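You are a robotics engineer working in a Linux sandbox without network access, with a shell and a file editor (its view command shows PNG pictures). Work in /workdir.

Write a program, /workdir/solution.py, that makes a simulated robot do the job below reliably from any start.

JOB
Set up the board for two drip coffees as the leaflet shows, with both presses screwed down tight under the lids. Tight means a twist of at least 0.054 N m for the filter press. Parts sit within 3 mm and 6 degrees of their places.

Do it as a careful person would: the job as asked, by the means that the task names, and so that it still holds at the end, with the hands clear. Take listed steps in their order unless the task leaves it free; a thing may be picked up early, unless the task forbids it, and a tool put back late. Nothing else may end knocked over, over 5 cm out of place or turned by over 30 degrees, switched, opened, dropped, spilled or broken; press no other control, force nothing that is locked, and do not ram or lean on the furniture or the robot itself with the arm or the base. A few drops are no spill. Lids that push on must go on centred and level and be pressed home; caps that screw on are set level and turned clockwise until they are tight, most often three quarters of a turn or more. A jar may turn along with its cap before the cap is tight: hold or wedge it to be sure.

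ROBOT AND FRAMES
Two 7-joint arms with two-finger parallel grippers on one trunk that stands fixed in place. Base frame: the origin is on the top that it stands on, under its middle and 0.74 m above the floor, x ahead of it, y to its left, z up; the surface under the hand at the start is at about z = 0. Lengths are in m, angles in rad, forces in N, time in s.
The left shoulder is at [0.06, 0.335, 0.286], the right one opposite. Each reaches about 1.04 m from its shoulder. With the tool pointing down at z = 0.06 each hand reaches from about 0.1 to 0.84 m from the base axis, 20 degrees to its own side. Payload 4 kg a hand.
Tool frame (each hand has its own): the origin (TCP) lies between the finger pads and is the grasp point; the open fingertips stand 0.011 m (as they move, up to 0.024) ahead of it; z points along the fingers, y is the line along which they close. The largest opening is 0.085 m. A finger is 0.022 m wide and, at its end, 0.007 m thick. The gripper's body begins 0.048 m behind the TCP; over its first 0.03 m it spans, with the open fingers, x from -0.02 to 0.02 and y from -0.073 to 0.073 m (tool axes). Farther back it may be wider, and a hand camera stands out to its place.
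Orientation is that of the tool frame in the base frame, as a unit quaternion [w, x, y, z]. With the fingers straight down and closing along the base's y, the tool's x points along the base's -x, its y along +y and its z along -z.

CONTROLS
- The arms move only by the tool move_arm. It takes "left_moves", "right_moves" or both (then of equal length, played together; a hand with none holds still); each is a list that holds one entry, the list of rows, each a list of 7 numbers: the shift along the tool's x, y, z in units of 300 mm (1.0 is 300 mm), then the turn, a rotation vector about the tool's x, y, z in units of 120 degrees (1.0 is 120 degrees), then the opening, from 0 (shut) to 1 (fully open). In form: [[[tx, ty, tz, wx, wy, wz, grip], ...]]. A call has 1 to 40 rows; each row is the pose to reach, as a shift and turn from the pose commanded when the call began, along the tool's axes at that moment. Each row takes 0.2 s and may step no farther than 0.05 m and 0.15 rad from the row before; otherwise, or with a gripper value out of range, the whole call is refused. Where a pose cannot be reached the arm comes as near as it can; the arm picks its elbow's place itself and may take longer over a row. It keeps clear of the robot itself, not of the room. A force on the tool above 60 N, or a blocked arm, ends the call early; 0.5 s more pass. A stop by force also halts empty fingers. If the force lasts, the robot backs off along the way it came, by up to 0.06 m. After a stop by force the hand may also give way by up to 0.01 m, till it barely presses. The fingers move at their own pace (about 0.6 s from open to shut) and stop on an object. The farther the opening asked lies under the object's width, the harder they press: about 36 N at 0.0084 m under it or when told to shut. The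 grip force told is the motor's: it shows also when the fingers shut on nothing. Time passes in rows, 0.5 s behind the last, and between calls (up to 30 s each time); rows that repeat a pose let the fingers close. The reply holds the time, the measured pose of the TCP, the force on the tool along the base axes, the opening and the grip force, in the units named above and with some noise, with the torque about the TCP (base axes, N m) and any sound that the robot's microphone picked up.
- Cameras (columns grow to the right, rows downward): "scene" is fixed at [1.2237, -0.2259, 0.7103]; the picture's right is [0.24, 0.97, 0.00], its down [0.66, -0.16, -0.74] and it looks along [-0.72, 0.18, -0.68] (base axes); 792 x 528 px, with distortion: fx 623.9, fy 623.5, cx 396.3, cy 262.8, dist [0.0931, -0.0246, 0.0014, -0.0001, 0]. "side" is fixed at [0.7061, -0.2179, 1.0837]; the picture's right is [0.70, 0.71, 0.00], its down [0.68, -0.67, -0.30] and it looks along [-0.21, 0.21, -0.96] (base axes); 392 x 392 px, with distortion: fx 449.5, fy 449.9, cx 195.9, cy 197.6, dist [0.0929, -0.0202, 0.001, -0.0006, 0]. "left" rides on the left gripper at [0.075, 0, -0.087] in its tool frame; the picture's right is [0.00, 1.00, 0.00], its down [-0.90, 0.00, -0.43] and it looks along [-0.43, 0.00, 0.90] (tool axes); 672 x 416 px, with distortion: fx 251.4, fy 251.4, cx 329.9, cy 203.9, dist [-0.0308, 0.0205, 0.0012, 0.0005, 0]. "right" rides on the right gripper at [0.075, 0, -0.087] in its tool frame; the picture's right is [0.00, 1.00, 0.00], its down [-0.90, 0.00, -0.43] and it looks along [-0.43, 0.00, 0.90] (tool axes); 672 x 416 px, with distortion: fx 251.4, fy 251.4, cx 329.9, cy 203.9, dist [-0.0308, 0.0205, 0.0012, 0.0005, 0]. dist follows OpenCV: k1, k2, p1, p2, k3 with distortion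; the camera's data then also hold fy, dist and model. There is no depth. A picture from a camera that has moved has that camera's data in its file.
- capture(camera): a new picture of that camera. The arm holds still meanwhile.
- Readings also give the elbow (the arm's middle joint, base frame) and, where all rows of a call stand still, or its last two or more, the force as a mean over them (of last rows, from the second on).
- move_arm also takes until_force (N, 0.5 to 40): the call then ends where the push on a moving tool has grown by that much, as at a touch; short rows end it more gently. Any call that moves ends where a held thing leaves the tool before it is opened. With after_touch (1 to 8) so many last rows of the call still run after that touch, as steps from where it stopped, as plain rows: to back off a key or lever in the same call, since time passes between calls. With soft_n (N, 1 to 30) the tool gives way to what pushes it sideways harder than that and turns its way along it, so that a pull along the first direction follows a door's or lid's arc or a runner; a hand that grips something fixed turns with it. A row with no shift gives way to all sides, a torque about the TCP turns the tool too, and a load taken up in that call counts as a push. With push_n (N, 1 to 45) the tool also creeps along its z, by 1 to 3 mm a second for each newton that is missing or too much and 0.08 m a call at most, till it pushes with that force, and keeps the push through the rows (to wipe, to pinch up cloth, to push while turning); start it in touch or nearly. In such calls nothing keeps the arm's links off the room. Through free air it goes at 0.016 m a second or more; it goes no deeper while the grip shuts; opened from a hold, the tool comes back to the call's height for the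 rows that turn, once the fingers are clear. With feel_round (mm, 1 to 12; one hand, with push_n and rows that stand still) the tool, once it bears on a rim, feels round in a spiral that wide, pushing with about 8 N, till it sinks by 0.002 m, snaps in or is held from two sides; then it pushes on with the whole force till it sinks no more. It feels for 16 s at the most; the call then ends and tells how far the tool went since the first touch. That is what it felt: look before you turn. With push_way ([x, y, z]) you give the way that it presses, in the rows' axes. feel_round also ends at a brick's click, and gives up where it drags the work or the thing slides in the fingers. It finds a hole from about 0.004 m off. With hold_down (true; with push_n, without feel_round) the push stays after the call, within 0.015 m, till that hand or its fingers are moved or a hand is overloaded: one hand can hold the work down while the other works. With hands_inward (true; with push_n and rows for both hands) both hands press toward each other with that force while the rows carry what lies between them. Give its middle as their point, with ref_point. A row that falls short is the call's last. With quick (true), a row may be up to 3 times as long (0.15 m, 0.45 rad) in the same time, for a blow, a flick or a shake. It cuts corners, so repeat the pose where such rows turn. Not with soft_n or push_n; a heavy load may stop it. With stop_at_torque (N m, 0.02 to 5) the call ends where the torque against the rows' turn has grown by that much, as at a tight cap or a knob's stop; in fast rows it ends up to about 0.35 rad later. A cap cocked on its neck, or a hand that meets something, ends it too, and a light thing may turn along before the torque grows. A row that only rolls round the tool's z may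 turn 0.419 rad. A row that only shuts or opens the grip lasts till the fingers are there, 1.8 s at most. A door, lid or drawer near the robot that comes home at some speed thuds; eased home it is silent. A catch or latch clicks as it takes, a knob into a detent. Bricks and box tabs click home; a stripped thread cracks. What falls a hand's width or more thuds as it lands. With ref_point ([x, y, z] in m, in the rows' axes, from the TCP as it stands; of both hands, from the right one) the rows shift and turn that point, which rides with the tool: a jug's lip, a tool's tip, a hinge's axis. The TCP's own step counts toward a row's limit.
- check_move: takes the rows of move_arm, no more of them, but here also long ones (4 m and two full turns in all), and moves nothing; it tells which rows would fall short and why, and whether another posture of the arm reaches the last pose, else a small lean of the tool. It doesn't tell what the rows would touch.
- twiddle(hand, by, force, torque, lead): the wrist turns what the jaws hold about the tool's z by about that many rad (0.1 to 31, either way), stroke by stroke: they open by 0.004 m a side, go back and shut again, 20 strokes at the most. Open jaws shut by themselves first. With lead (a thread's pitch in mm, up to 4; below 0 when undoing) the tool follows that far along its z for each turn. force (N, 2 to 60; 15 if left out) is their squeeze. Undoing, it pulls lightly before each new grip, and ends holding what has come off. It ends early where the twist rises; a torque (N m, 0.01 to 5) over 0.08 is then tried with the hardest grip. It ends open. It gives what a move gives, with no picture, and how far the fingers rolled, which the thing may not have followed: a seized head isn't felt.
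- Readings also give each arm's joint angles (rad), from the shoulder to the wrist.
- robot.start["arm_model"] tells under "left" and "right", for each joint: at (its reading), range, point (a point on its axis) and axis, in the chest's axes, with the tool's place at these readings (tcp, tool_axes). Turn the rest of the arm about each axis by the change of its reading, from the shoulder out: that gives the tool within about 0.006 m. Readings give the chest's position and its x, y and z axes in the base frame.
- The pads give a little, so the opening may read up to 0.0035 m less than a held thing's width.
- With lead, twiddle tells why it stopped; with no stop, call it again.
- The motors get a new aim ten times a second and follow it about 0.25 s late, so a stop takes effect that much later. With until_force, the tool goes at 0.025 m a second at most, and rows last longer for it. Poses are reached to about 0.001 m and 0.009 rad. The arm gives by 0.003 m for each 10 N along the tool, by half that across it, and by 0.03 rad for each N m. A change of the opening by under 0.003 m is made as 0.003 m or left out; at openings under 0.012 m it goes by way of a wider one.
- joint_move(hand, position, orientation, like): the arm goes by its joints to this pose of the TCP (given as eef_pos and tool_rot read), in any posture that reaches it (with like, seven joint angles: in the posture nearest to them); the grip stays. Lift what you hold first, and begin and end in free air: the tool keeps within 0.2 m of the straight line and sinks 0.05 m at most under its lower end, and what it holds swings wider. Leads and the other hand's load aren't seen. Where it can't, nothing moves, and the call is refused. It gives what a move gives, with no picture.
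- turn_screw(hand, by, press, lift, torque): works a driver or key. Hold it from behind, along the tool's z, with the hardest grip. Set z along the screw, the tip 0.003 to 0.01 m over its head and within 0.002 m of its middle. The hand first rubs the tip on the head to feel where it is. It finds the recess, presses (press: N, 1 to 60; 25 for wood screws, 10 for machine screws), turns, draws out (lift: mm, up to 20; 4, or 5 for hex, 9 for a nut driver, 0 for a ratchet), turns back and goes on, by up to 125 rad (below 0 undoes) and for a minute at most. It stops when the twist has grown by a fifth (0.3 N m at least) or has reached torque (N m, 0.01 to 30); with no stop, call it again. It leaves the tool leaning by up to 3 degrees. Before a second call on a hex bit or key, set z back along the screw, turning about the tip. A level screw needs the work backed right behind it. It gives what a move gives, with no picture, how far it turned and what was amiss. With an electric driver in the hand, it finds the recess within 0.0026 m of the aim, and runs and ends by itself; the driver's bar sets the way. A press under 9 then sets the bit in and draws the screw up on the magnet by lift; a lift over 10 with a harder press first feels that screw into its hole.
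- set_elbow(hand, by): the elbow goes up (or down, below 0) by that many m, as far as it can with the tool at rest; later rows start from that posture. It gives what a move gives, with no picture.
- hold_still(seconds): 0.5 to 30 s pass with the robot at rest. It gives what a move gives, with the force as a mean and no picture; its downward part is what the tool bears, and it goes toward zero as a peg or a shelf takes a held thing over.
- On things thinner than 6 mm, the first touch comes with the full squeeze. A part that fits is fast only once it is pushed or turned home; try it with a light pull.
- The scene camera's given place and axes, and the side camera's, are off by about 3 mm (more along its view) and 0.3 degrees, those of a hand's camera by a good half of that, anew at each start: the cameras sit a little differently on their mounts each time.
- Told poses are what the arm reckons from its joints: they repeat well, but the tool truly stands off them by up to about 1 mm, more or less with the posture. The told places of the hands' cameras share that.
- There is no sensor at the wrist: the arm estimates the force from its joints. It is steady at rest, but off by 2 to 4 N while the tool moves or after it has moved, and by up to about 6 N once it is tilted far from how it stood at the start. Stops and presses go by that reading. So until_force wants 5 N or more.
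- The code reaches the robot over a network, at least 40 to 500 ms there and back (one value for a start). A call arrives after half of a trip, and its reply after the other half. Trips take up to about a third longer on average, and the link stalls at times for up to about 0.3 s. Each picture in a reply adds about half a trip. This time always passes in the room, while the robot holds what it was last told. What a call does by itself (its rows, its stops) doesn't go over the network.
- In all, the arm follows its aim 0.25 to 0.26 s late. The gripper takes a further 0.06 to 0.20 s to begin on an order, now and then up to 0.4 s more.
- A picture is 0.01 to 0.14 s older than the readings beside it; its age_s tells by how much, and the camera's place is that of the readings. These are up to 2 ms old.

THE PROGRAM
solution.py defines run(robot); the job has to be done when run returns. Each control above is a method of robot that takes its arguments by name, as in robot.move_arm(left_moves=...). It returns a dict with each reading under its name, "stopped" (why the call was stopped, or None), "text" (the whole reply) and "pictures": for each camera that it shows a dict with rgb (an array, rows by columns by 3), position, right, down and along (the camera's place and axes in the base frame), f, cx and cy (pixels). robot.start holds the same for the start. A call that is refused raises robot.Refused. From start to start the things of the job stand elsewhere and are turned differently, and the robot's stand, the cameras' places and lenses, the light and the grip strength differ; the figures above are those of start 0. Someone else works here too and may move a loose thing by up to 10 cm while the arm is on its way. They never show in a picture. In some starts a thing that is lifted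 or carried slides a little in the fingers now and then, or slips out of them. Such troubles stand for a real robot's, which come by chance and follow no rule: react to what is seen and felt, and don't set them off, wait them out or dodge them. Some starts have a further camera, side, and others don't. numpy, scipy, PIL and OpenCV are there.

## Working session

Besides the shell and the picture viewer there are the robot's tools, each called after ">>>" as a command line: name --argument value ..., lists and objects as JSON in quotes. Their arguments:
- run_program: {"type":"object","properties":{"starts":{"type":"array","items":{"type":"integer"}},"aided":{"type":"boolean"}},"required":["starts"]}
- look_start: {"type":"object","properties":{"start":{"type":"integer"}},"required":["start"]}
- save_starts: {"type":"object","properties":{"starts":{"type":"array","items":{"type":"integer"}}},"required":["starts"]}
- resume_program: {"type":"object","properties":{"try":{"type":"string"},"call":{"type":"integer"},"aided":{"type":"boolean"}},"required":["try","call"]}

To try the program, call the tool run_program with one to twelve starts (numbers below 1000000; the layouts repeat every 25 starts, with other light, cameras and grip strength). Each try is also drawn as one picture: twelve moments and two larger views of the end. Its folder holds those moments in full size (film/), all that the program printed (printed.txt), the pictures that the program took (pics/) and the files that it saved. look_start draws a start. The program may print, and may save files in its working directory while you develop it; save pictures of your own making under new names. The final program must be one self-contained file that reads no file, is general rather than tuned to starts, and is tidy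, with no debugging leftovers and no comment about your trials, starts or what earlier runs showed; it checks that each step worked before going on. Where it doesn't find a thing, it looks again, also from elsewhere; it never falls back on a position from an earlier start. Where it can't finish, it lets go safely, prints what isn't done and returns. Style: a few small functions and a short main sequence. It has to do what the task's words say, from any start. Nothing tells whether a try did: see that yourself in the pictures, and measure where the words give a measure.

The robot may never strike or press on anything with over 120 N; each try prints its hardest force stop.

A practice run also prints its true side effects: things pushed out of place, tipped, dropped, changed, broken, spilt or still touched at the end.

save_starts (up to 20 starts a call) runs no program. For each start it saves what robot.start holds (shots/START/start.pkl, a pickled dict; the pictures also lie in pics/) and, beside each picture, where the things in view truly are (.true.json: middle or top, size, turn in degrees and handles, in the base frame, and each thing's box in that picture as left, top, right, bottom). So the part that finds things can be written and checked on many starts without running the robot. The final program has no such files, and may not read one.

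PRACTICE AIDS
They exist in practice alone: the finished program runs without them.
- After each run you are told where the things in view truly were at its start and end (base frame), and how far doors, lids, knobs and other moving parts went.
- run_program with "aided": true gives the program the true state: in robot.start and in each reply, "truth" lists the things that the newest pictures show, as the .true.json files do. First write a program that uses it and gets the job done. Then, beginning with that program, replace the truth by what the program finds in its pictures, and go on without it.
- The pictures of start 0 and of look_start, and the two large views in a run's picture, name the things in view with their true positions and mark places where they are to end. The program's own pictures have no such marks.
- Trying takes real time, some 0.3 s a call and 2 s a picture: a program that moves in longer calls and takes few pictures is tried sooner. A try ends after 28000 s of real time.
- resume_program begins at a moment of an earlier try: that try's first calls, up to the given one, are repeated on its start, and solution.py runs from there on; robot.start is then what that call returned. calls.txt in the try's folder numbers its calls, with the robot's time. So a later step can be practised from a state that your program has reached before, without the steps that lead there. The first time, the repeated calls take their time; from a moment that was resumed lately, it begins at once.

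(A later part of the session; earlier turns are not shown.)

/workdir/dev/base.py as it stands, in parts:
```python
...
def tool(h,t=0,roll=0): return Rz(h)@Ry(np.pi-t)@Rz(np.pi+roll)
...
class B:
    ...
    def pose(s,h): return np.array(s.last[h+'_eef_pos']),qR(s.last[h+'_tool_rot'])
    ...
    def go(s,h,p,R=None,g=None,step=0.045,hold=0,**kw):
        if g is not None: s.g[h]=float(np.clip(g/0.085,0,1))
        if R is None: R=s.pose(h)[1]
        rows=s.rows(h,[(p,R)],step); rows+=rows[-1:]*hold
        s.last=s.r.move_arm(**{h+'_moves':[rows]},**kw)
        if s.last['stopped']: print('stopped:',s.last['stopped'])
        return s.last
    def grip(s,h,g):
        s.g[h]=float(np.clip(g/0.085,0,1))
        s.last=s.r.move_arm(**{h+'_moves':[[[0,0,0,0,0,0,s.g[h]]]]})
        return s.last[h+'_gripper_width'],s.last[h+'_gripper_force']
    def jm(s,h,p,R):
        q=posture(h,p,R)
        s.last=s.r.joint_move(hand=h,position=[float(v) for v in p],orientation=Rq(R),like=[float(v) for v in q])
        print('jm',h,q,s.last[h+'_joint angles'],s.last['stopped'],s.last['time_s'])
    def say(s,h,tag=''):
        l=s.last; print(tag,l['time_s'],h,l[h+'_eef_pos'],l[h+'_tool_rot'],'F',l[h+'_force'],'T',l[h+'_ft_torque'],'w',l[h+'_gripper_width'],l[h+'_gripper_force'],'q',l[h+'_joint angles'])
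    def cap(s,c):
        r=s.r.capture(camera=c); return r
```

View /workdir/v/a.png

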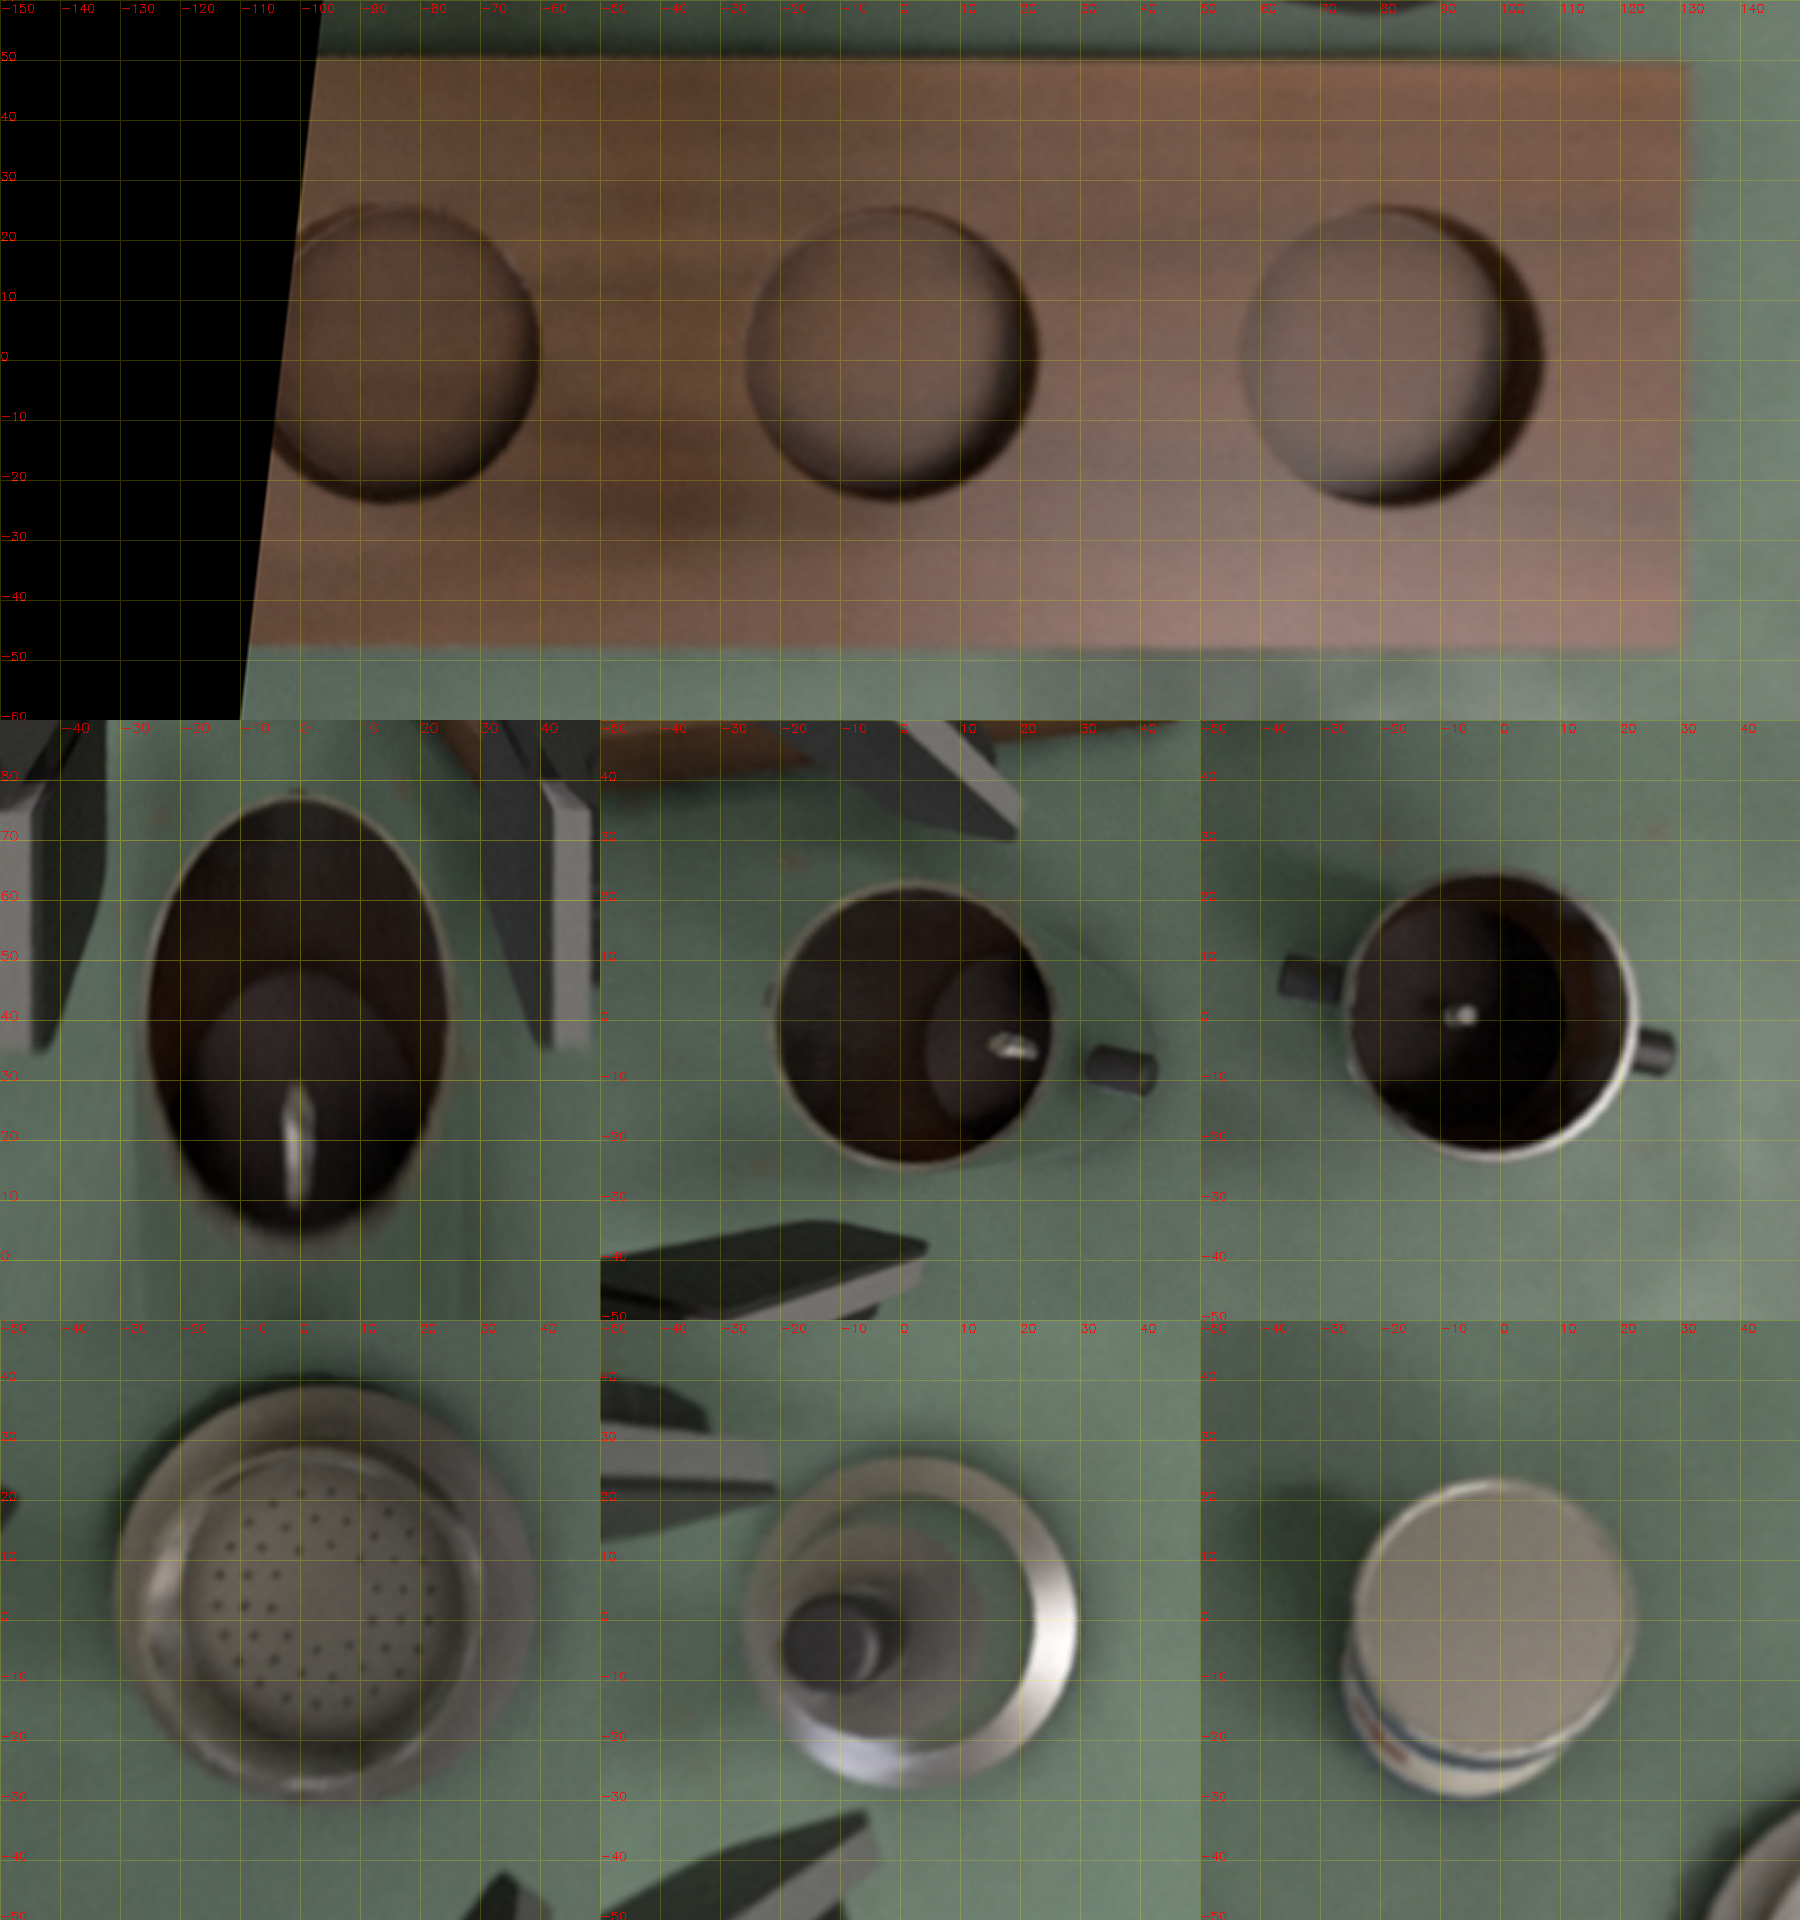

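```bash
cd /workdir; cat >> dev/base.py <<'E'
    def settle(s,h,p,R=None,n=3):
        if R is None: R=s.pose(h)[1]
        for i in range(n):
            q,Q=s.pose(h)
            e=np.linalg.norm(q-p); a=Rot.from_matrix(Q.T@R).magnitude()
            if e<0.0003 and a<0.003: break
            s.go(h,p,R,hold=1)
    def snd(s):
        return [l for l in s.last['text'].split('\n') if not any(k in l for k in ('_eef_pos','_tool_rot','_force:','_ft_torque','_gripper_','joint angles','_elbow','chest','time_s','joints allow'))]
E
cat dev/base.py > solution.py; cat >> solution.py <<'E'
def run(robot):
    b=B(robot); h='right'
    b.jm('right',[0.42,-0.25,0.3],tool(0.2))
    b.jm('left',[0.36,0.33,0.38],tool(0))
    by=np.radians(7); mid=np.array([0.473,-0.076]); near=mid-0.085*np.array([np.cos(by),np.sin(by)])
    for name,t,z,g,hd,tgt,seat,hd2 in (('tin',[0.618,0.098],0.05,0.07,0.6,mid,0.012,0.5),('glass',[0.315,0.114],0.07,0.08,1.0,near,0.012,0.6),('plate',[0.209,-0.133],0.029,0.078,0.9,near,0.078,0.6),
            ('chamber',[0.582,-0.196],0.058,0.07,np.radians(-12),near,0.08,by),('press',[0.172,0.119],0.058,0.035,0.6,near,0.10,0.6)):
        t=np.array(t)
        b.go(h,[*t,0.22],tool(hd),g=g)
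        b.go(h,[*t,z+0.02],tool(hd)); b.go(h,[*t,z],tool(hd),step=0.01); b.settle(h,[*t,z],tool(hd)); b.say(h,name)
        print(name,b.grip(h,0)); b.say(h)
        b.go(h,[*t,0.22],tool(hd))
        b.go(h,[*tgt,0.24],tool(hd2)); b.cap(h)
        top=z+seat+(0.014 if name!='press' else 0.025)
        b.go(h,[*tgt,top],tool(hd2)); b.settle(h,[*tgt,top],tool(hd2)); b.say(h,'above'); b.cap(h)
        b.go(h,[*tgt,z+seat-0.012],tool(hd2),step=0.001,until_force=6); b.say(h,'down'); print(b.snd(),'seat',b.pose(h)[0][2]-z); b.cap(h)
        if name=='press': break
        b.grip(h,g); b.say(h,'open'); b.go(h,[*tgt,0.22],tool(hd2)); b.cap(h)
    b.cap('scene')
E
```

```text
(no output)
```

>>> run_program --starts '[0]' --aided true

```text
start 0: the program ran to its end; ended at 136 s after 96 calls; force stops 0; side effects: ph press0 is still touched; picture: runs/008_start0/film.png
truly, at the start (base frame, m): coffee serving board middle [0.473, -0.076, 0.01], turned 7.0 degrees; coffee glass middle [0.315, 0.114, 0.036], turned -118.0 degrees; drip plate middle [0.209, -0.133, 0.009], turned 119.0 degrees; filter chamber middle [0.436, 0.058, 0.028], turned 36.0 degrees; filter lid middle [0.075, 0.132, 0.017], turned -52.0 degrees; coffee glass middle [0.779, 0.133, 0.036], turned 116.0 degrees; drip plate middle [0.703, 0.037, 0.009], turned 3.0 degrees; filter chamber middle [0.582, -0.196, 0.028], turned 168.0 degrees; filter lid middle [0.764, -0.133, 0.017], turned -178.0 degrees; condensed milk tin middle [0.618, 0.098, 0.023], turned -72.0 degrees; filter press middle [0.172, 0.119, 0.023], turned 132.0 degrees; filter press middle [0.841, -0.037, 0.023], turned 134.0 degrees; drip coffee leaflet middle [0.463, 0.305, 0.133], turned 6.0 degrees
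truly, at the end (base frame, m): coffee serving board middle [0.473, -0.076, 0.01], turned 7.0 degrees; coffee glass middle [0.389, -0.086, 0.048], turned -140.0 degrees; drip plate middle [0.389, -0.087, 0.087], turned 102.0 degrees; filter chamber middle [0.436, 0.058, 0.028], turned 36.0 degrees; filter lid middle [0.075, 0.132, 0.017], turned -52.0 degrees; coffee glass middle [0.779, 0.133, 0.036], turned 116.0 degrees; drip plate middle [0.703, 0.037, 0.009], turned 3.0 degrees; filter chamber middle [0.388, -0.087, 0.114], turned -172.0 degrees; filter lid middle [0.764, -0.133, 0.017], turned -178.0 degrees; condensed milk tin middle [0.473, -0.076, 0.035], turned -77.0 degrees; filter press middle [0.388, -0.087, 0.13], turned 133.0 degrees; filter press middle [0.841, -0.037, 0.023], turned 134.0 degrees; drip coffee leaflet middle [0.463, 0.305, 0.133], turned 6.0 degrees
0.1067] [0.0, 0.955, 0.297, 0.001] F [0.3, 0.0, 0.6] T [0.04, 0.11, 0.1] w 0.078 0.0 q [0.572, 0.51, -0.086, 1.922, 0.065, 0.712, -0.094]
chamber 99.6 right [0.5826, -0.1967, 0.0578] [-0.002, 0.995, -0.104, 0.003] F [-0.4, 0.0, 0.3] T [-0.01, 0.21, 0.09] w 0.07 0.1 q [0.311, 0.805, 0.108, 1.501, -0.108, 0.836, -0.372]
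chamber (0.0508, 35.9)
 101.3 right [0.5827, -0.1957, 0.0583] [-0.002, 0.995, -0.104, 0.003] F [-0.5, -0.5, 0.0] T [-0.02, 0.19, 0.06] w 0.0508 35.9 q [0.312, 0.805, 0.108, 1.499, -0.106, 0.838, -0.374]
above 108.7 right [0.3883, -0.0861, 0.1518] [0.003, 0.998, 0.06, -0.001] F [-0.9, -0.7, -0.2] T [0.22, -0.14, -0.01] w 0.0508 35.8 q [0.628, 0.428, -0.014, 1.864, 0.012, 0.855, -0.529]
stopped: stopped in row 13 (right hand): the force on the tool changed by as much as was asked; the commanded pose now lies on the row's line, as far along as the tool got
down 112.0 right [0.3886, -0.0857, 0.1449] [0.003, 0.998, 0.06, -0.001] F [-0.6, 0.5, 1.0] T [0.13, -0.02, 0.02] w 0.0508 35.4 q [0.628, 0.44, -0.014, 1.873, 0.012, 0.833, -0.529]
["stopped in row 13 (right hand): the force on the tool changed by as much as was asked; the commanded pose now lies on the row's line, as far along as the tool got"] seat 0.0869
open 113.1 right [0.3886, -0.0856, 0.1448] [0.003, 0.998, 0.06, -0.001] F [-0.4, 0.7, 0.3] T [0.14, -0.02, 0.05] w 0.07 0.0 q [0.628, 0.44, -0.014, 1.873, 0.012, 0.833, -0.529]
press 122.4 right [0.1722, 0.1191, 0.0579] [-0.001, 0.956, 0.295, 0.0] F [-1.0, 1.0, 0.0] T [-0.18, -0.01, 0.08] w 0.0348 0.1 q [1.197, 0.696, -0.19, 1.775, 0.19, 0.688, -0.894]
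press (0.0156, 35.6)
 123.6 right [0.1722, 0.1191, 0.058] [-0.001, 0.956, 0.295, 0.0] F [-1.0, 1.1, 0.0] T [-0.18, 0.02, 0.08] w 0.0156 35.6 q [1.197, 0.696, -0.19, 1.775, 0.19, 0.688, -0.894]
above 130.4 right [0.3886, -0.0865, 0.1828] [0.001, 0.956, 0.295, 0.0] F [-0.7, -0.5, 0.3] T [0.13, -0.08, 0.07] w 0.0156 35.8 q [0.538, 0.384, -0.133, 1.817, 0.063, 0.946, -0.099]
stopped: stopped in row 22 (right hand): the force on the tool changed by as much as was asked; the commanded pose now lies on the row's line, as far along as the tool got
down 135.6 right [0.3883, -0.0863, 0.1658] [-0.002, 0.954, 0.299, 0.001] F [-0.9, -0.2, 1.4] T [0.0, -0.13, 0.09] w 0.0156 35.7 q [0.534, 0.407, -0.134, 1.85, 0.065, 0.887, -0.091]
["stopped in row 22 (right hand): the force on the tool changed by as much as was asked; the commanded pose now lies on the row's line, as far along as the tool got"] seat 0.1078
```

```bash
cd /workdir; grep -E "^(down|open|above)|seat" runs/008_start0/printed.txt | cut -c1-150 | sed 's/stopped in row.*got//' ; grep -o "seat .*" runs/008_start0/printed.txt; tail -4 runs/008_start0/calls.txt; python3 -c "
import cv2, numpy as np,glob
f=sorted(glob.glob('runs/008_start0/pics/*_right.png'))[1:]
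print(len(f))
ims=[cv2.imread(i)[20:400,130:530] for i in f]; ims+=ims[-1:]
cv2.imwrite('v/b.png',np.vstack([np.hstack(ims[k:k+4]) for k in range(0,20,4)]))
"
```

```text
above 37.0 right [0.473, -0.0766, 0.0766] [-0.002, 0.968, 0.25, -0.002] F [0.5, -0.6, -0.6] T [0.03, 0.08, -0.05] w 0.0476 35.8 q [0.522, 0.686, -0.03
down 41.6 right [0.4729, -0.076, 0.0628] [0.0, 0.968, 0.25, 0.002] F [-0.1, -0.3, 0.3] T [0.06, 0.13, 0.15] w 0.0476 35.6 q [0.531, 0.709, -0.03, 1.7,
["stopped in row 19 (right hand): the force on the tool changed by as much as was asked; the commanded pose now lies on the row's line, as far along a
open 42.9 right [0.4729, -0.076, 0.0627] [0.0, 0.968, 0.25, 0.002] F [0.0, -0.1, 0.0] T [0.02, 0.09, 0.16] w 0.0704 0.1 q [0.529, 0.709, -0.03, 1.7, 0
above 62.1 right [0.3881, -0.0861, 0.0963] [0.003, 0.954, 0.299, 0.0] F [-0.5, -0.9, -0.8] T [0.13, 0.08, 0.04] w 0.0572 35.7 q [0.604, 0.529, -0.051,
down 66.5 right [0.3882, -0.0863, 0.0828] [0.002, 0.955, 0.297, 0.001] F [-0.2, -0.4, 0.7] T [-0.04, 0.25, 0.04] w 0.0572 35.6 q [0.602, 0.553, -0.051
["stopped in row 18 (right hand): the force on the tool changed by as much as was asked; the commanded pose now lies on the row's line, as far along a
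open 67.6 right [0.3882, -0.0863, 0.0827] [0.002, 0.955, 0.297, 0.001] F [0.4, 0.0, 0.3] T [-0.03, 0.27, 0.07] w 0.08 0.1 q [0.602, 0.553, -0.051, 1.9
above 85.7 right [0.3884, -0.0868, 0.1207] [-0.003, 0.955, 0.297, -0.003] F [0.4, -0.3, -0.9] T [0.09, 0.18, 0.13] w 0.058 36.1 q [0.562, 0.483, -0.09
down 89.9 right [0.3888, -0.0863, 0.1068] [0.0, 0.955, 0.297, 0.001] F [0.2, -0.1, 1.2] T [0.02, 0.09, 0.11] w 0.058 35.7 q [0.572, 0.508, -0.086, 1.9
["stopped in row 17 (right hand): the force on the tool changed by as much as was asked; the commanded pose now lies on the row's line, as far along a
open 91.0 right [0.3888, -0.0863, 0.1067] [0.0, 0.955, 0.297, 0.001] F [0.3, 0.0, 0.6] T [0.04, 0.11, 0.1] w 0.078 0.0 q [0.572, 0.51, -0.086, 1.922, 
above 108.7 right [0.3883, -0.0861, 0.1518] [0.003, 0.998, 0.06, -0.001] F [-0.9, -0.7, -0.2] T [0.22, -0.14, -0.01] w 0.0508 35.8 q [0.628, 0.428, -0
down 112.0 right [0.3886, -0.0857, 0.1449] [0.003, 0.998, 0.06, -0.001] F [-0.6, 0.5, 1.0] T [0.13, -0.02, 0.02] w 0.0508 35.4 q [0.628, 0.44, -0.014,
["stopped in row 13 (right hand): the force on the tool changed by as much as was asked; the commanded pose now lies on the row's line, as far along a
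open 113.1 right [0.3886, -0.0856, 0.1448] [0.003, 0.998, 0.06, -0.001] F [-0.4, 0.7, 0.3] T [0.14, -0.02, 0.05] w 0.07 0.0 q [0.628, 0.44, -0.014, 1.
above 130.4 right [0.3886, -0.0865, 0.1828] [0.001, 0.956, 0.295, 0.0] F [-0.7, -0.5, 0.3] T [0.13, -0.08, 0.07] w 0.0156 35.8 q [0.538, 0.384, -0.133
down 135.6 right [0.3883, -0.0863, 0.1658] [-0.002, 0.954, 0.299, 0.001] F [-0.9, -0.2, 1.4] T [0.0, -0.13, 0.09] w 0.0156 35.7 q [0.534, 0.407, -0.13
["stopped in row 22 (right hand): the force on the tool changed by as much as was asked; the commanded pose now lies on the row's line, as far along a
seat 0.012799999999999992
seat 0.012799999999999992
seat 0.07780000000000001
seat 0.0869
seat 0.1078
93 130.5 s capture
94 135.6 s move_arm
95 135.6 s capture
96 135.8 s capture
19
```

View /workdir/v/b.png

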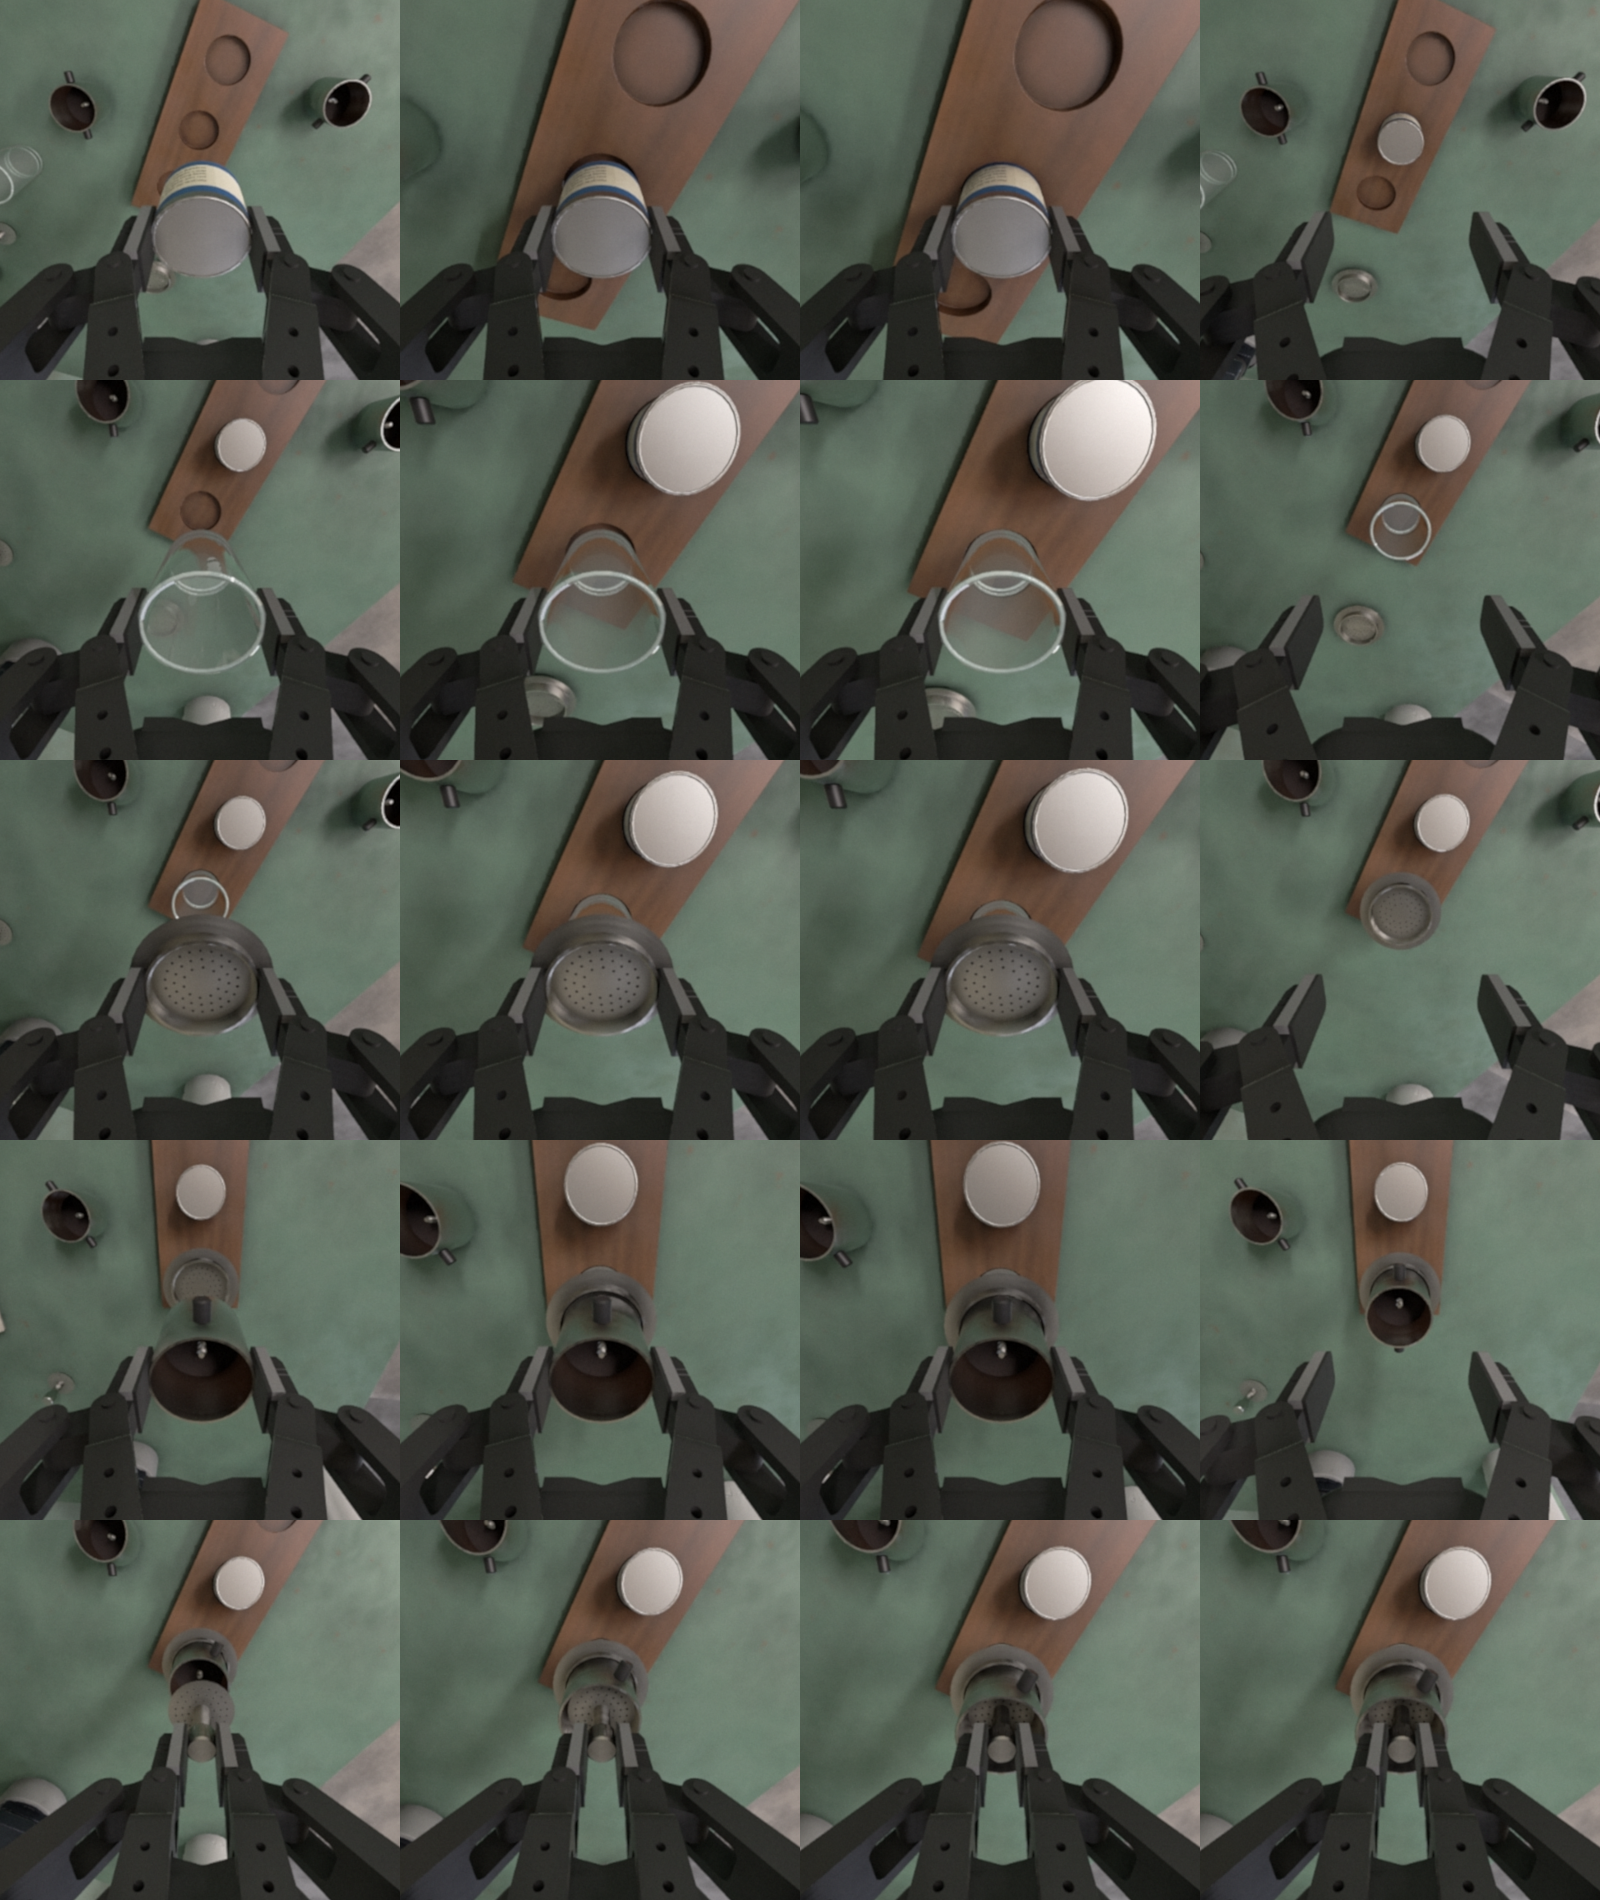

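```bash
cd /workdir; cat >> dev/base.py <<'E'
    def tr(s,xy=(0.388,-0.087)):
        return ' '.join(f"{t['name'].split()[-1]}:{t['centre']},{t['yaw']},{t['tilt']}" for t in s.last.get('truth',[]) if np.hypot(t['centre'][0]-xy[0],t['centre'][1]-xy[1])<0.03)
E
cat dev/base.py > solution.py; cat >> solution.py <<'E'
def run(robot):
    b=B(robot); h='right'
    b.last=robot.hold_still(seconds=0.5); b.g[h]=0
    print(b.tr())
    b.last=robot.move_arm(right_moves=[[[0,0,0,0,0,0,0.4]]]); b.g[h]=0.4
    b.last=robot.hold_still(seconds=0.5); print('open',b.tr())
    p,R=b.pose(h)
    b.go(h,p,tool(0.6+1.35));b.go(h,p,tool(0.6+2.7)); b.settle(h,p)
    b.grip(h,0); b.say(h); print(b.tr())
    for i in range(14):
        b.last=robot.move_arm(right_moves=[[[0,0,0,0,0,k*0.1/2.094,0] for k in (1,2,3,4,4,4)]],push_n=3)
        l=b.last; print(i,l['right_eef_pos'],l['right_force'],l['right_ft_torque'],b.tr(),l['stopped'],b.snd())
E
```

```text
(no output)
```

>>> resume_program --try "008_start0" --call 96 --aided true

```text
start 0: the program ran to its end; ended at 173 s after 23 calls; force stops 0; side effects: ph press0 is still touched; picture: runs/009_start0/film.png
truly, at the start (base frame, m): coffee serving board middle [0.473, -0.076, 0.01], turned 7.0 degrees; coffee glass middle [0.315, 0.114, 0.036], turned -118.0 degrees; drip plate middle [0.209, -0.133, 0.009], turned 119.0 degrees; filter chamber middle [0.436, 0.058, 0.028], turned 36.0 degrees; filter lid middle [0.075, 0.132, 0.017], turned -52.0 degrees; coffee glass middle [0.779, 0.133, 0.036], turned 116.0 degrees; drip plate middle [0.703, 0.037, 0.009], turned 3.0 degrees; filter chamber middle [0.582, -0.196, 0.028], turned 168.0 degrees; filter lid middle [0.764, -0.133, 0.017], turned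 -178.0 degrees; condensed milk tin middle [0.618, 0.098, 0.023], turned -72.0 degrees; filter press middle [0.172, 0.119, 0.023], turned 132.0 degrees; filter press middle [0.841, -0.037, 0.023], turned 134.0 degrees; drip coffee leaflet middle [0.463, 0.305, 0.133], turned 6.0 degrees
truly, at the end (base frame, m): coffee serving board middle [0.473, -0.076, 0.01], turned 7.0 degrees; coffee glass middle [0.389, -0.086, 0.048], turned -142.0 degrees; drip plate middle [0.388, -0.087, 0.087], turned 75.0 degrees; filter chamber middle [0.436, 0.058, 0.028], turned 36.0 degrees; filter lid middle [0.075, 0.132, 0.017], turned -52.0 degrees; coffee glass middle [0.779, 0.133, 0.036], turned 116.0 degrees; drip plate middle [0.703, 0.037, 0.009], turned 3.0 degrees; filter chamber middle [0.389, -0.087, 0.114], turned 154.0 degrees; filter lid middle [0.764, -0.133, 0.017], turned -178.0 degrees; condensed milk tin middle [0.473, -0.076, 0.035], turned -77.0 degrees; filter press middle [0.389, -0.087, 0.129], turned 172.0 degrees; filter press middle [0.841, -0.037, 0.023], turned 134.0 degrees; drip coffee leaflet middle [0.463, 0.305, 0.133], turned 6.0 degrees
 [-0.1, -0.83, -1.08]', 'right_mean force: [0.04, -0.13, 3.1]']
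6 [0.3882, -0.0858, 0.1653] [-0.4, 0.3, 3.2] [0.04, 0.07, -0.1] glass:[0.389, -0.086, 0.048],-141.0,0 plate:[0.389, -0.086, 0.087],91.0,0 chamber:[0.389, -0.086, 0.114],173.0,0 press:[0.389, -0.086, 0.13],-27.0,0 None ['left_mean force: [-0.12, -0.88, -1.06]', 'right_mean force: [-0.38, 0.1, 2.95]']
7 [0.3889, -0.0859, 0.1653] [0.8, -0.1, 2.8] [0.18, 0.26, -0.08] glass:[0.389, -0.086, 0.048],-141.0,0 plate:[0.389, -0.087, 0.087],88.0,0 chamber:[0.389, -0.086, 0.114],169.0,0 press:[0.39, -0.086, 0.13],-50.0,0 None ['left_mean force: [-0.12, -0.88, -1.05]', 'right_mean force: [0.65, 0.03, 2.65]']
8 [0.3888, -0.0857, 0.1654] [-0.1, -0.6, 2.5] [0.22, 0.05, 0.01] glass:[0.389, -0.086, 0.048],-141.0,0 plate:[0.389, -0.086, 0.087],86.0,0 chamber:[0.389, -0.086, 0.114],167.0,1 press:[0.39, -0.086, 0.13],-73.0,1 None ['left_mean force: [-0.13, -0.9, -1.02]', 'right_mean force: [-0.27, -0.47, 2.45]']
9 [0.3885, -0.0855, 0.1652] [0.5, -0.7, 4.1] [0.08, 0.11, -0.03] glass:[0.389, -0.086, 0.048],-141.0,0 plate:[0.389, -0.087, 0.087],84.0,0 chamber:[0.389, -0.086, 0.114],165.0,0 press:[0.389, -0.086, 0.13],-96.0,0 None ['left_mean force: [-0.14, -0.92, -1.06]', 'right_mean force: [0.41, -0.73, 4.15]']
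10 [0.3885, -0.0855, 0.1651] [-0.7, -0.8, 3.7] [0.04, -0.02, -0.05] glass:[0.389, -0.086, 0.048],-141.0,0 plate:[0.389, -0.086, 0.087],80.0,0 chamber:[0.389, -0.086, 0.114],160.0,0 press:[0.389, -0.086, 0.129],-119.0,0 None ['left_mean force: [-0.13, -0.92, -1.07]', 'right_mean force: [-0.41, -0.95, 3.69]']
11 [0.3886, -0.0861, 0.1649] [-0.7, -0.1, 2.7] [-0.09, 0.07, -0.09] glass:[0.389, -0.086, 0.048],-141.0,0 plate:[0.388, -0.087, 0.087],78.0,0 chamber:[0.389, -0.087, 0.114],157.0,0 press:[0.389, -0.087, 0.129],-142.0,0 None ['left_mean force: [-0.13, -0.9, -1.06]', 'right_mean force: [-0.7, -0.11, 2.53]']
12 [0.3882, -0.086, 0.1649] [-0.1, -0.5, 2.9] [-0.06, -0.02, -0.01] glass:[0.389, -0.086, 0.048],-141.0,0 plate:[0.388, -0.087, 0.087],76.0,0 chamber:[0.389, -0.087, 0.114],154.0,0 press:[0.389, -0.087, 0.129],-165.0,0 None ['left_mean force: [-0.09, -0.89, -1.07]', 'right_mean force: [-0.23, -0.4, 2.97]']
13 [0.3885, -0.0861, 0.1648] [-0.2, 0.1, 3.5] [-0.06, 0.08, -0.02] glass:[0.389, -0.086, 0.048],-142.0,0 plate:[0.388, -0.087, 0.087],75.0,0 chamber:[0.389, -0.087, 0.114],154.0,0 press:[0.389, -0.087, 0.129],172.0,0 None ['left_mean force: [-0.12, -0.89, -1.1]', 'right_mean force: [-0.27, 0.07, 3.63]']
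```

```bash
cd /workdir; head -10 runs/009_start0/printed.txt | cut -c1-260; cat dev/base.py > solution.py; cat >> solution.py <<'E'
def run(robot):
    b=B(robot); h='right'
    b.last=robot.hold_still(seconds=0.5); b.g[h]=0
    print(b.tr())
    for i in range(8):
        b.last=robot.twiddle(hand=h,by=3.14,force=20,torque=0.07,lead=1.0)
        l=b.last; print(i,l['time_s'],l['right_eef_pos'],l['right_force'],l['right_gripper_width'],b.tr(),l['stopped'],b.snd())
E
```

```text
glass:[0.389, -0.086, 0.048],-140.0,0 plate:[0.389, -0.087, 0.087],102.0,0 chamber:[0.388, -0.087, 0.114],-172.0,0 press:[0.388, -0.087, 0.13],133.0,0
open glass:[0.389, -0.086, 0.048],-140.0,0 plate:[0.389, -0.087, 0.087],102.0,0 chamber:[0.388, -0.087, 0.114],-172.0,0 press:[0.388, -0.087, 0.13],133.0,0
 148.3 right [0.3885, -0.086, 0.1658] [0.0, -0.077, 0.997, 0.002] F [-0.2, 0.2, 1.1] T [0.13, 0.01, -0.04] w 0.0156 35.8 q [0.058, 0.548, -0.84, 1.831, 0.482, 0.977, 2.194]
glass:[0.389, -0.086, 0.048],-140.0,0 plate:[0.389, -0.087, 0.087],102.0,0 chamber:[0.388, -0.087, 0.114],-172.0,0 press:[0.388, -0.086, 0.13],133.0,0
0 [0.3889, -0.0859, 0.1655] [-0.5, 0.2, 2.9] [0.0, 0.06, 0.01] glass:[0.389, -0.086, 0.048],-140.0,0 plate:[0.389, -0.087, 0.087],99.0,0 chamber:[0.389, -0.086, 0.114],-176.0,0 press:[0.389, -0.086, 0.13],110.0,0 None ['left_mean force: [-0.12, -0.81, -1.08]',
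1 [0.3883, -0.0857, 0.1655] [1.0, 0.2, 2.1] [0.13, 0.09, -0.05] glass:[0.389, -0.086, 0.048],-140.0,0 plate:[0.389, -0.086, 0.087],96.0,0 chamber:[0.388, -0.086, 0.114],-180.0,0 press:[0.388, -0.086, 0.13],87.0,0 None ['left_mean force: [-0.12, -0.83, -1.1]', 
2 [0.3883, -0.0856, 0.1654] [0.5, 0.0, 2.6] [-0.08, 0.1, -0.01] glass:[0.389, -0.086, 0.048],-141.0,0 plate:[0.389, -0.086, 0.087],95.0,0 chamber:[0.388, -0.085, 0.114],180.0,0 press:[0.388, -0.086, 0.13],65.0,0 None ['left_mean force: [-0.1, -0.82, -1.09]', '
3 [0.3882, -0.0858, 0.1654] [0.8, 1.8, 2.5] [-0.03, 0.18, -0.11] glass:[0.389, -0.086, 0.048],-141.0,0 plate:[0.389, -0.086, 0.087],93.0,0 chamber:[0.388, -0.086, 0.114],177.0,0 press:[0.388, -0.086, 0.13],41.0,0 None ['left_mean force: [-0.11, -0.78, -1.09]',
4 [0.3883, -0.086, 0.1654] [-0.7, 0.8, 2.9] [-0.03, 0.07, -0.03] glass:[0.389, -0.086, 0.048],-141.0,0 plate:[0.388, -0.086, 0.087],92.0,0 chamber:[0.388, -0.086, 0.114],176.0,0 press:[0.388, -0.086, 0.13],19.0,1 None ['left_mean force: [-0.1, -0.78, -1.08]', 
5 [0.3883, -0.086, 0.1654] [0.0, -0.2, 3.1] [0.07, 0.16, 0.05] glass:[0.389, -0.086, 0.048],-141.0,0 plate:[0.389, -0.086, 0.087],92.0,0 chamber:[0.388, -0.086, 0.114],175.0,0 press:[0.389, -0.086, 0.13],-4.0,0 None ['left_mean force: [-0.1, -0.83, -1.08]', 'r
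```

>>> resume_program --try "008_start0" --call 96 --aided true

```text
start 0: the program ran to its end; ended at 274 s after 9 calls; force stops 0; side effects: none; picture: runs/010_start0/film.png
truly, at the start (base frame, m): coffee serving board middle [0.473, -0.076, 0.01], turned 7.0 degrees; coffee glass middle [0.315, 0.114, 0.036], turned -118.0 degrees; drip plate middle [0.209, -0.133, 0.009], turned 119.0 degrees; filter chamber middle [0.436, 0.058, 0.028], turned 36.0 degrees; filter lid middle [0.075, 0.132, 0.017], turned -52.0 degrees; coffee glass middle [0.779, 0.133, 0.036], turned 116.0 degrees; drip plate middle [0.703, 0.037, 0.009], turned 3.0 degrees; filter chamber middle [0.582, -0.196, 0.028], turned 168.0 degrees; filter lid middle [0.764, -0.133, 0.017], turned -178.0 degrees; condensed milk tin middle [0.618, 0.098, 0.023], turned -72.0 degrees; filter press middle [0.172, 0.119, 0.023], turned 132.0 degrees; filter press middle [0.841, -0.037, 0.023], turned 134.0 degrees; drip coffee leaflet middle [0.463, 0.305, 0.133], turned 6.0 degrees
truly, at the end (base frame, m): coffee serving board middle [0.473, -0.076, 0.01], turned 7.0 degrees; coffee glass middle [0.39, -0.087, 0.048], turned -146.0 degrees; drip plate middle [0.391, -0.087, 0.087], turned -11.0 degrees; filter chamber middle [0.436, 0.058, 0.028], turned 36.0 degrees; filter lid middle [0.075, 0.132, 0.017], turned -52.0 degrees; coffee glass middle [0.779, 0.133, 0.036], turned 116.0 degrees; drip plate middle [0.703, 0.037, 0.009], turned 3.0 degrees; filter chamber middle [0.391, -0.087, 0.114], turned -18.0 degrees; filter lid middle [0.764, -0.133, 0.017], turned -178.0 degrees; condensed milk tin middle [0.473, -0.076, 0.035], turned -77.0 degrees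; filter press middle [0.391, -0.087, 0.13], turned 134.0 degrees; filter press middle [0.841, -0.037, 0.023], turned 134.0 degrees; drip coffee leaflet middle [0.463, 0.305, 0.133], turned 6.0 degrees
, 0.13],-47.0,0 None ['left_mean force: [-0.14, -0.77, -1.05]', 'right_mean force: [0.72, -0.8, 0.62]', 'fingers rolled: 3.142', 'strokes: 2']
1 164.5 [0.3887, -0.0878, 0.1658] [-0.1, -0.1, 0.6] 0.0244 glass:[0.389, -0.087, 0.048],-144.0,0 plate:[0.389, -0.088, 0.087],-90.0,0 chamber:[0.389, -0.088, 0.114],-115.0,0 press:[0.389, -0.088, 0.13],133.0,0 None ['left_mean force: [-0.18, -0.89, -1.04]', 'right_mean force: [-0.01, 0.08, 0.6]', 'fingers rolled: 3.142', 'strokes: 2']
2 182.7 [0.3896, -0.0889, 0.1658] [0.9, -0.2, -0.5] 0.0244 glass:[0.389, -0.087, 0.048],-144.0,0 plate:[0.389, -0.088, 0.087],-127.0,0 chamber:[0.389, -0.089, 0.114],66.0,0 press:[0.389, -0.089, 0.13],-47.0,0 None ['left_mean force: [-0.19, -0.94, -1.06]', 'right_mean force: [0.76, -0.11, -0.39]', 'fingers rolled: 3.142', 'strokes: 2']
3 200.7 [0.3905, -0.0883, 0.1656] [-0.1, -0.1, 0.1] 0.0244 glass:[0.389, -0.087, 0.048],-144.0,0 plate:[0.39, -0.088, 0.087],152.0,0 chamber:[0.39, -0.089, 0.114],-74.0,0 press:[0.39, -0.089, 0.13],133.0,0 None ['left_mean force: [-0.17, -0.88, -1.07]', 'right_mean force: [-0.08, -0.12, -0.01]', 'fingers rolled: 3.142', 'strokes: 2']
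4 219.2 [0.3902, -0.0884, 0.1648] [-0.3, 1.0, -0.6] 0.0244 glass:[0.389, -0.087, 0.048],-144.0,0 plate:[0.39, -0.088, 0.087],101.0,0 chamber:[0.391, -0.088, 0.114],126.0,0 press:[0.391, -0.088, 0.13],-46.0,0 None ['left_mean force: [-0.23, -0.97, -1.15]', 'right_mean force: [-0.21, 0.54, -0.29]', 'fingers rolled: 3.142', 'strokes: 2']
5 237.5 [0.3909, -0.0874, 0.1652] [-1.3, 0.5, -0.5] 0.0244 glass:[0.389, -0.087, 0.048],-145.0,0 plate:[0.39, -0.088, 0.087],74.0,0 chamber:[0.391, -0.088, 0.114],-42.0,0 press:[0.391, -0.088, 0.13],134.0,0 None ['left_mean force: [-0.33, -0.98, -1.12]', 'right_mean force: [-1.08, 0.24, -0.49]', 'fingers rolled: 3.142', 'strokes: 2']
6 255.7 [0.3906, -0.0867, 0.1653] [-0.6, 0.5, 0.1] 0.0244 glass:[0.389, -0.087, 0.048],-145.0,0 plate:[0.39, -0.087, 0.087],62.0,0 chamber:[0.391, -0.087, 0.114],139.0,0 press:[0.391, -0.087, 0.13],-46.0,0 None ['left_mean force: [-0.34, -1.01, -1.04]', 'right_mean force: [-0.47, 0.25, -0.1]', 'fingers rolled: 3.142', 'strokes: 2']
7 273.7 [0.3916, -0.0871, 0.1647] [-1.1, -0.5, -0.4] 0.0244 glass:[0.39, -0.087, 0.048],-146.0,0 plate:[0.391, -0.087, 0.087],-11.0,0 chamber:[0.391, -0.087, 0.114],-18.0,0 press:[0.391, -0.087, 0.13],134.0,0 None ['left_mean force: [-0.39, -0.95, -1.09]', 'right_mean force: [-0.65, -0.38, -0.26]', 'fingers rolled: 3.142', 'strokes: 2']
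```

```bash
cd /workdir; cat >> dev/base.py <<'E'
    def ty(s,xy=(0.388,-0.087)):
        return {t['name'].split()[-1]:(t['yaw'],round(t['centre'][0]*1000),round(t['centre'][1]*1000),round(t['centre'][2]*1000),t['tilt']) for t in s.last.get('truth',[]) if np.hypot(t['centre'][0]-xy[0],t['centre'][1]-xy[1])<0.03}
E
cat dev/base.py > solution.py; cat >> solution.py <<'E'
def run(robot):
    b=B(robot); h='right'
    b.last=robot.hold_still(seconds=0.5); b.g[h]=0
    p,R=b.pose(h)
    for stroke in range(4):
        b.grip(h,0.022)
        cur=np.arctan2(b.pose(h)[1][1,0],b.pose(h)[1][0,0]); 
        if cur>2.5: cur-=2*np.pi
        for a in np.linspace(cur,2.2,3)[1:]: b.go(h,p,tool(a))
        b.settle(h,p,tool(2.2))
        b.grip(h,0); print(b.ty())
        b.last=robot.move_arm(right_moves=[[[0,0,0,0,0,0,0]]*5],push_n=25); b.say(h); print(b.ty())
        for i in range(4):
            b.last=robot.move_arm(right_moves=[[[0,0,0,0,0,k*0.08/2.094,0] for k in range(1,11)]],push_n=25)
            l=b.last; print(i,l['right_eef_pos'],l['right_force'],l['right_ft_torque'][2],b.ty(),l['stopped'],b.snd()[2:])
        b.go(h,p+[0,0,-0.001*(stroke+1)*0.5]); 
E
```

```text
(no output)
```

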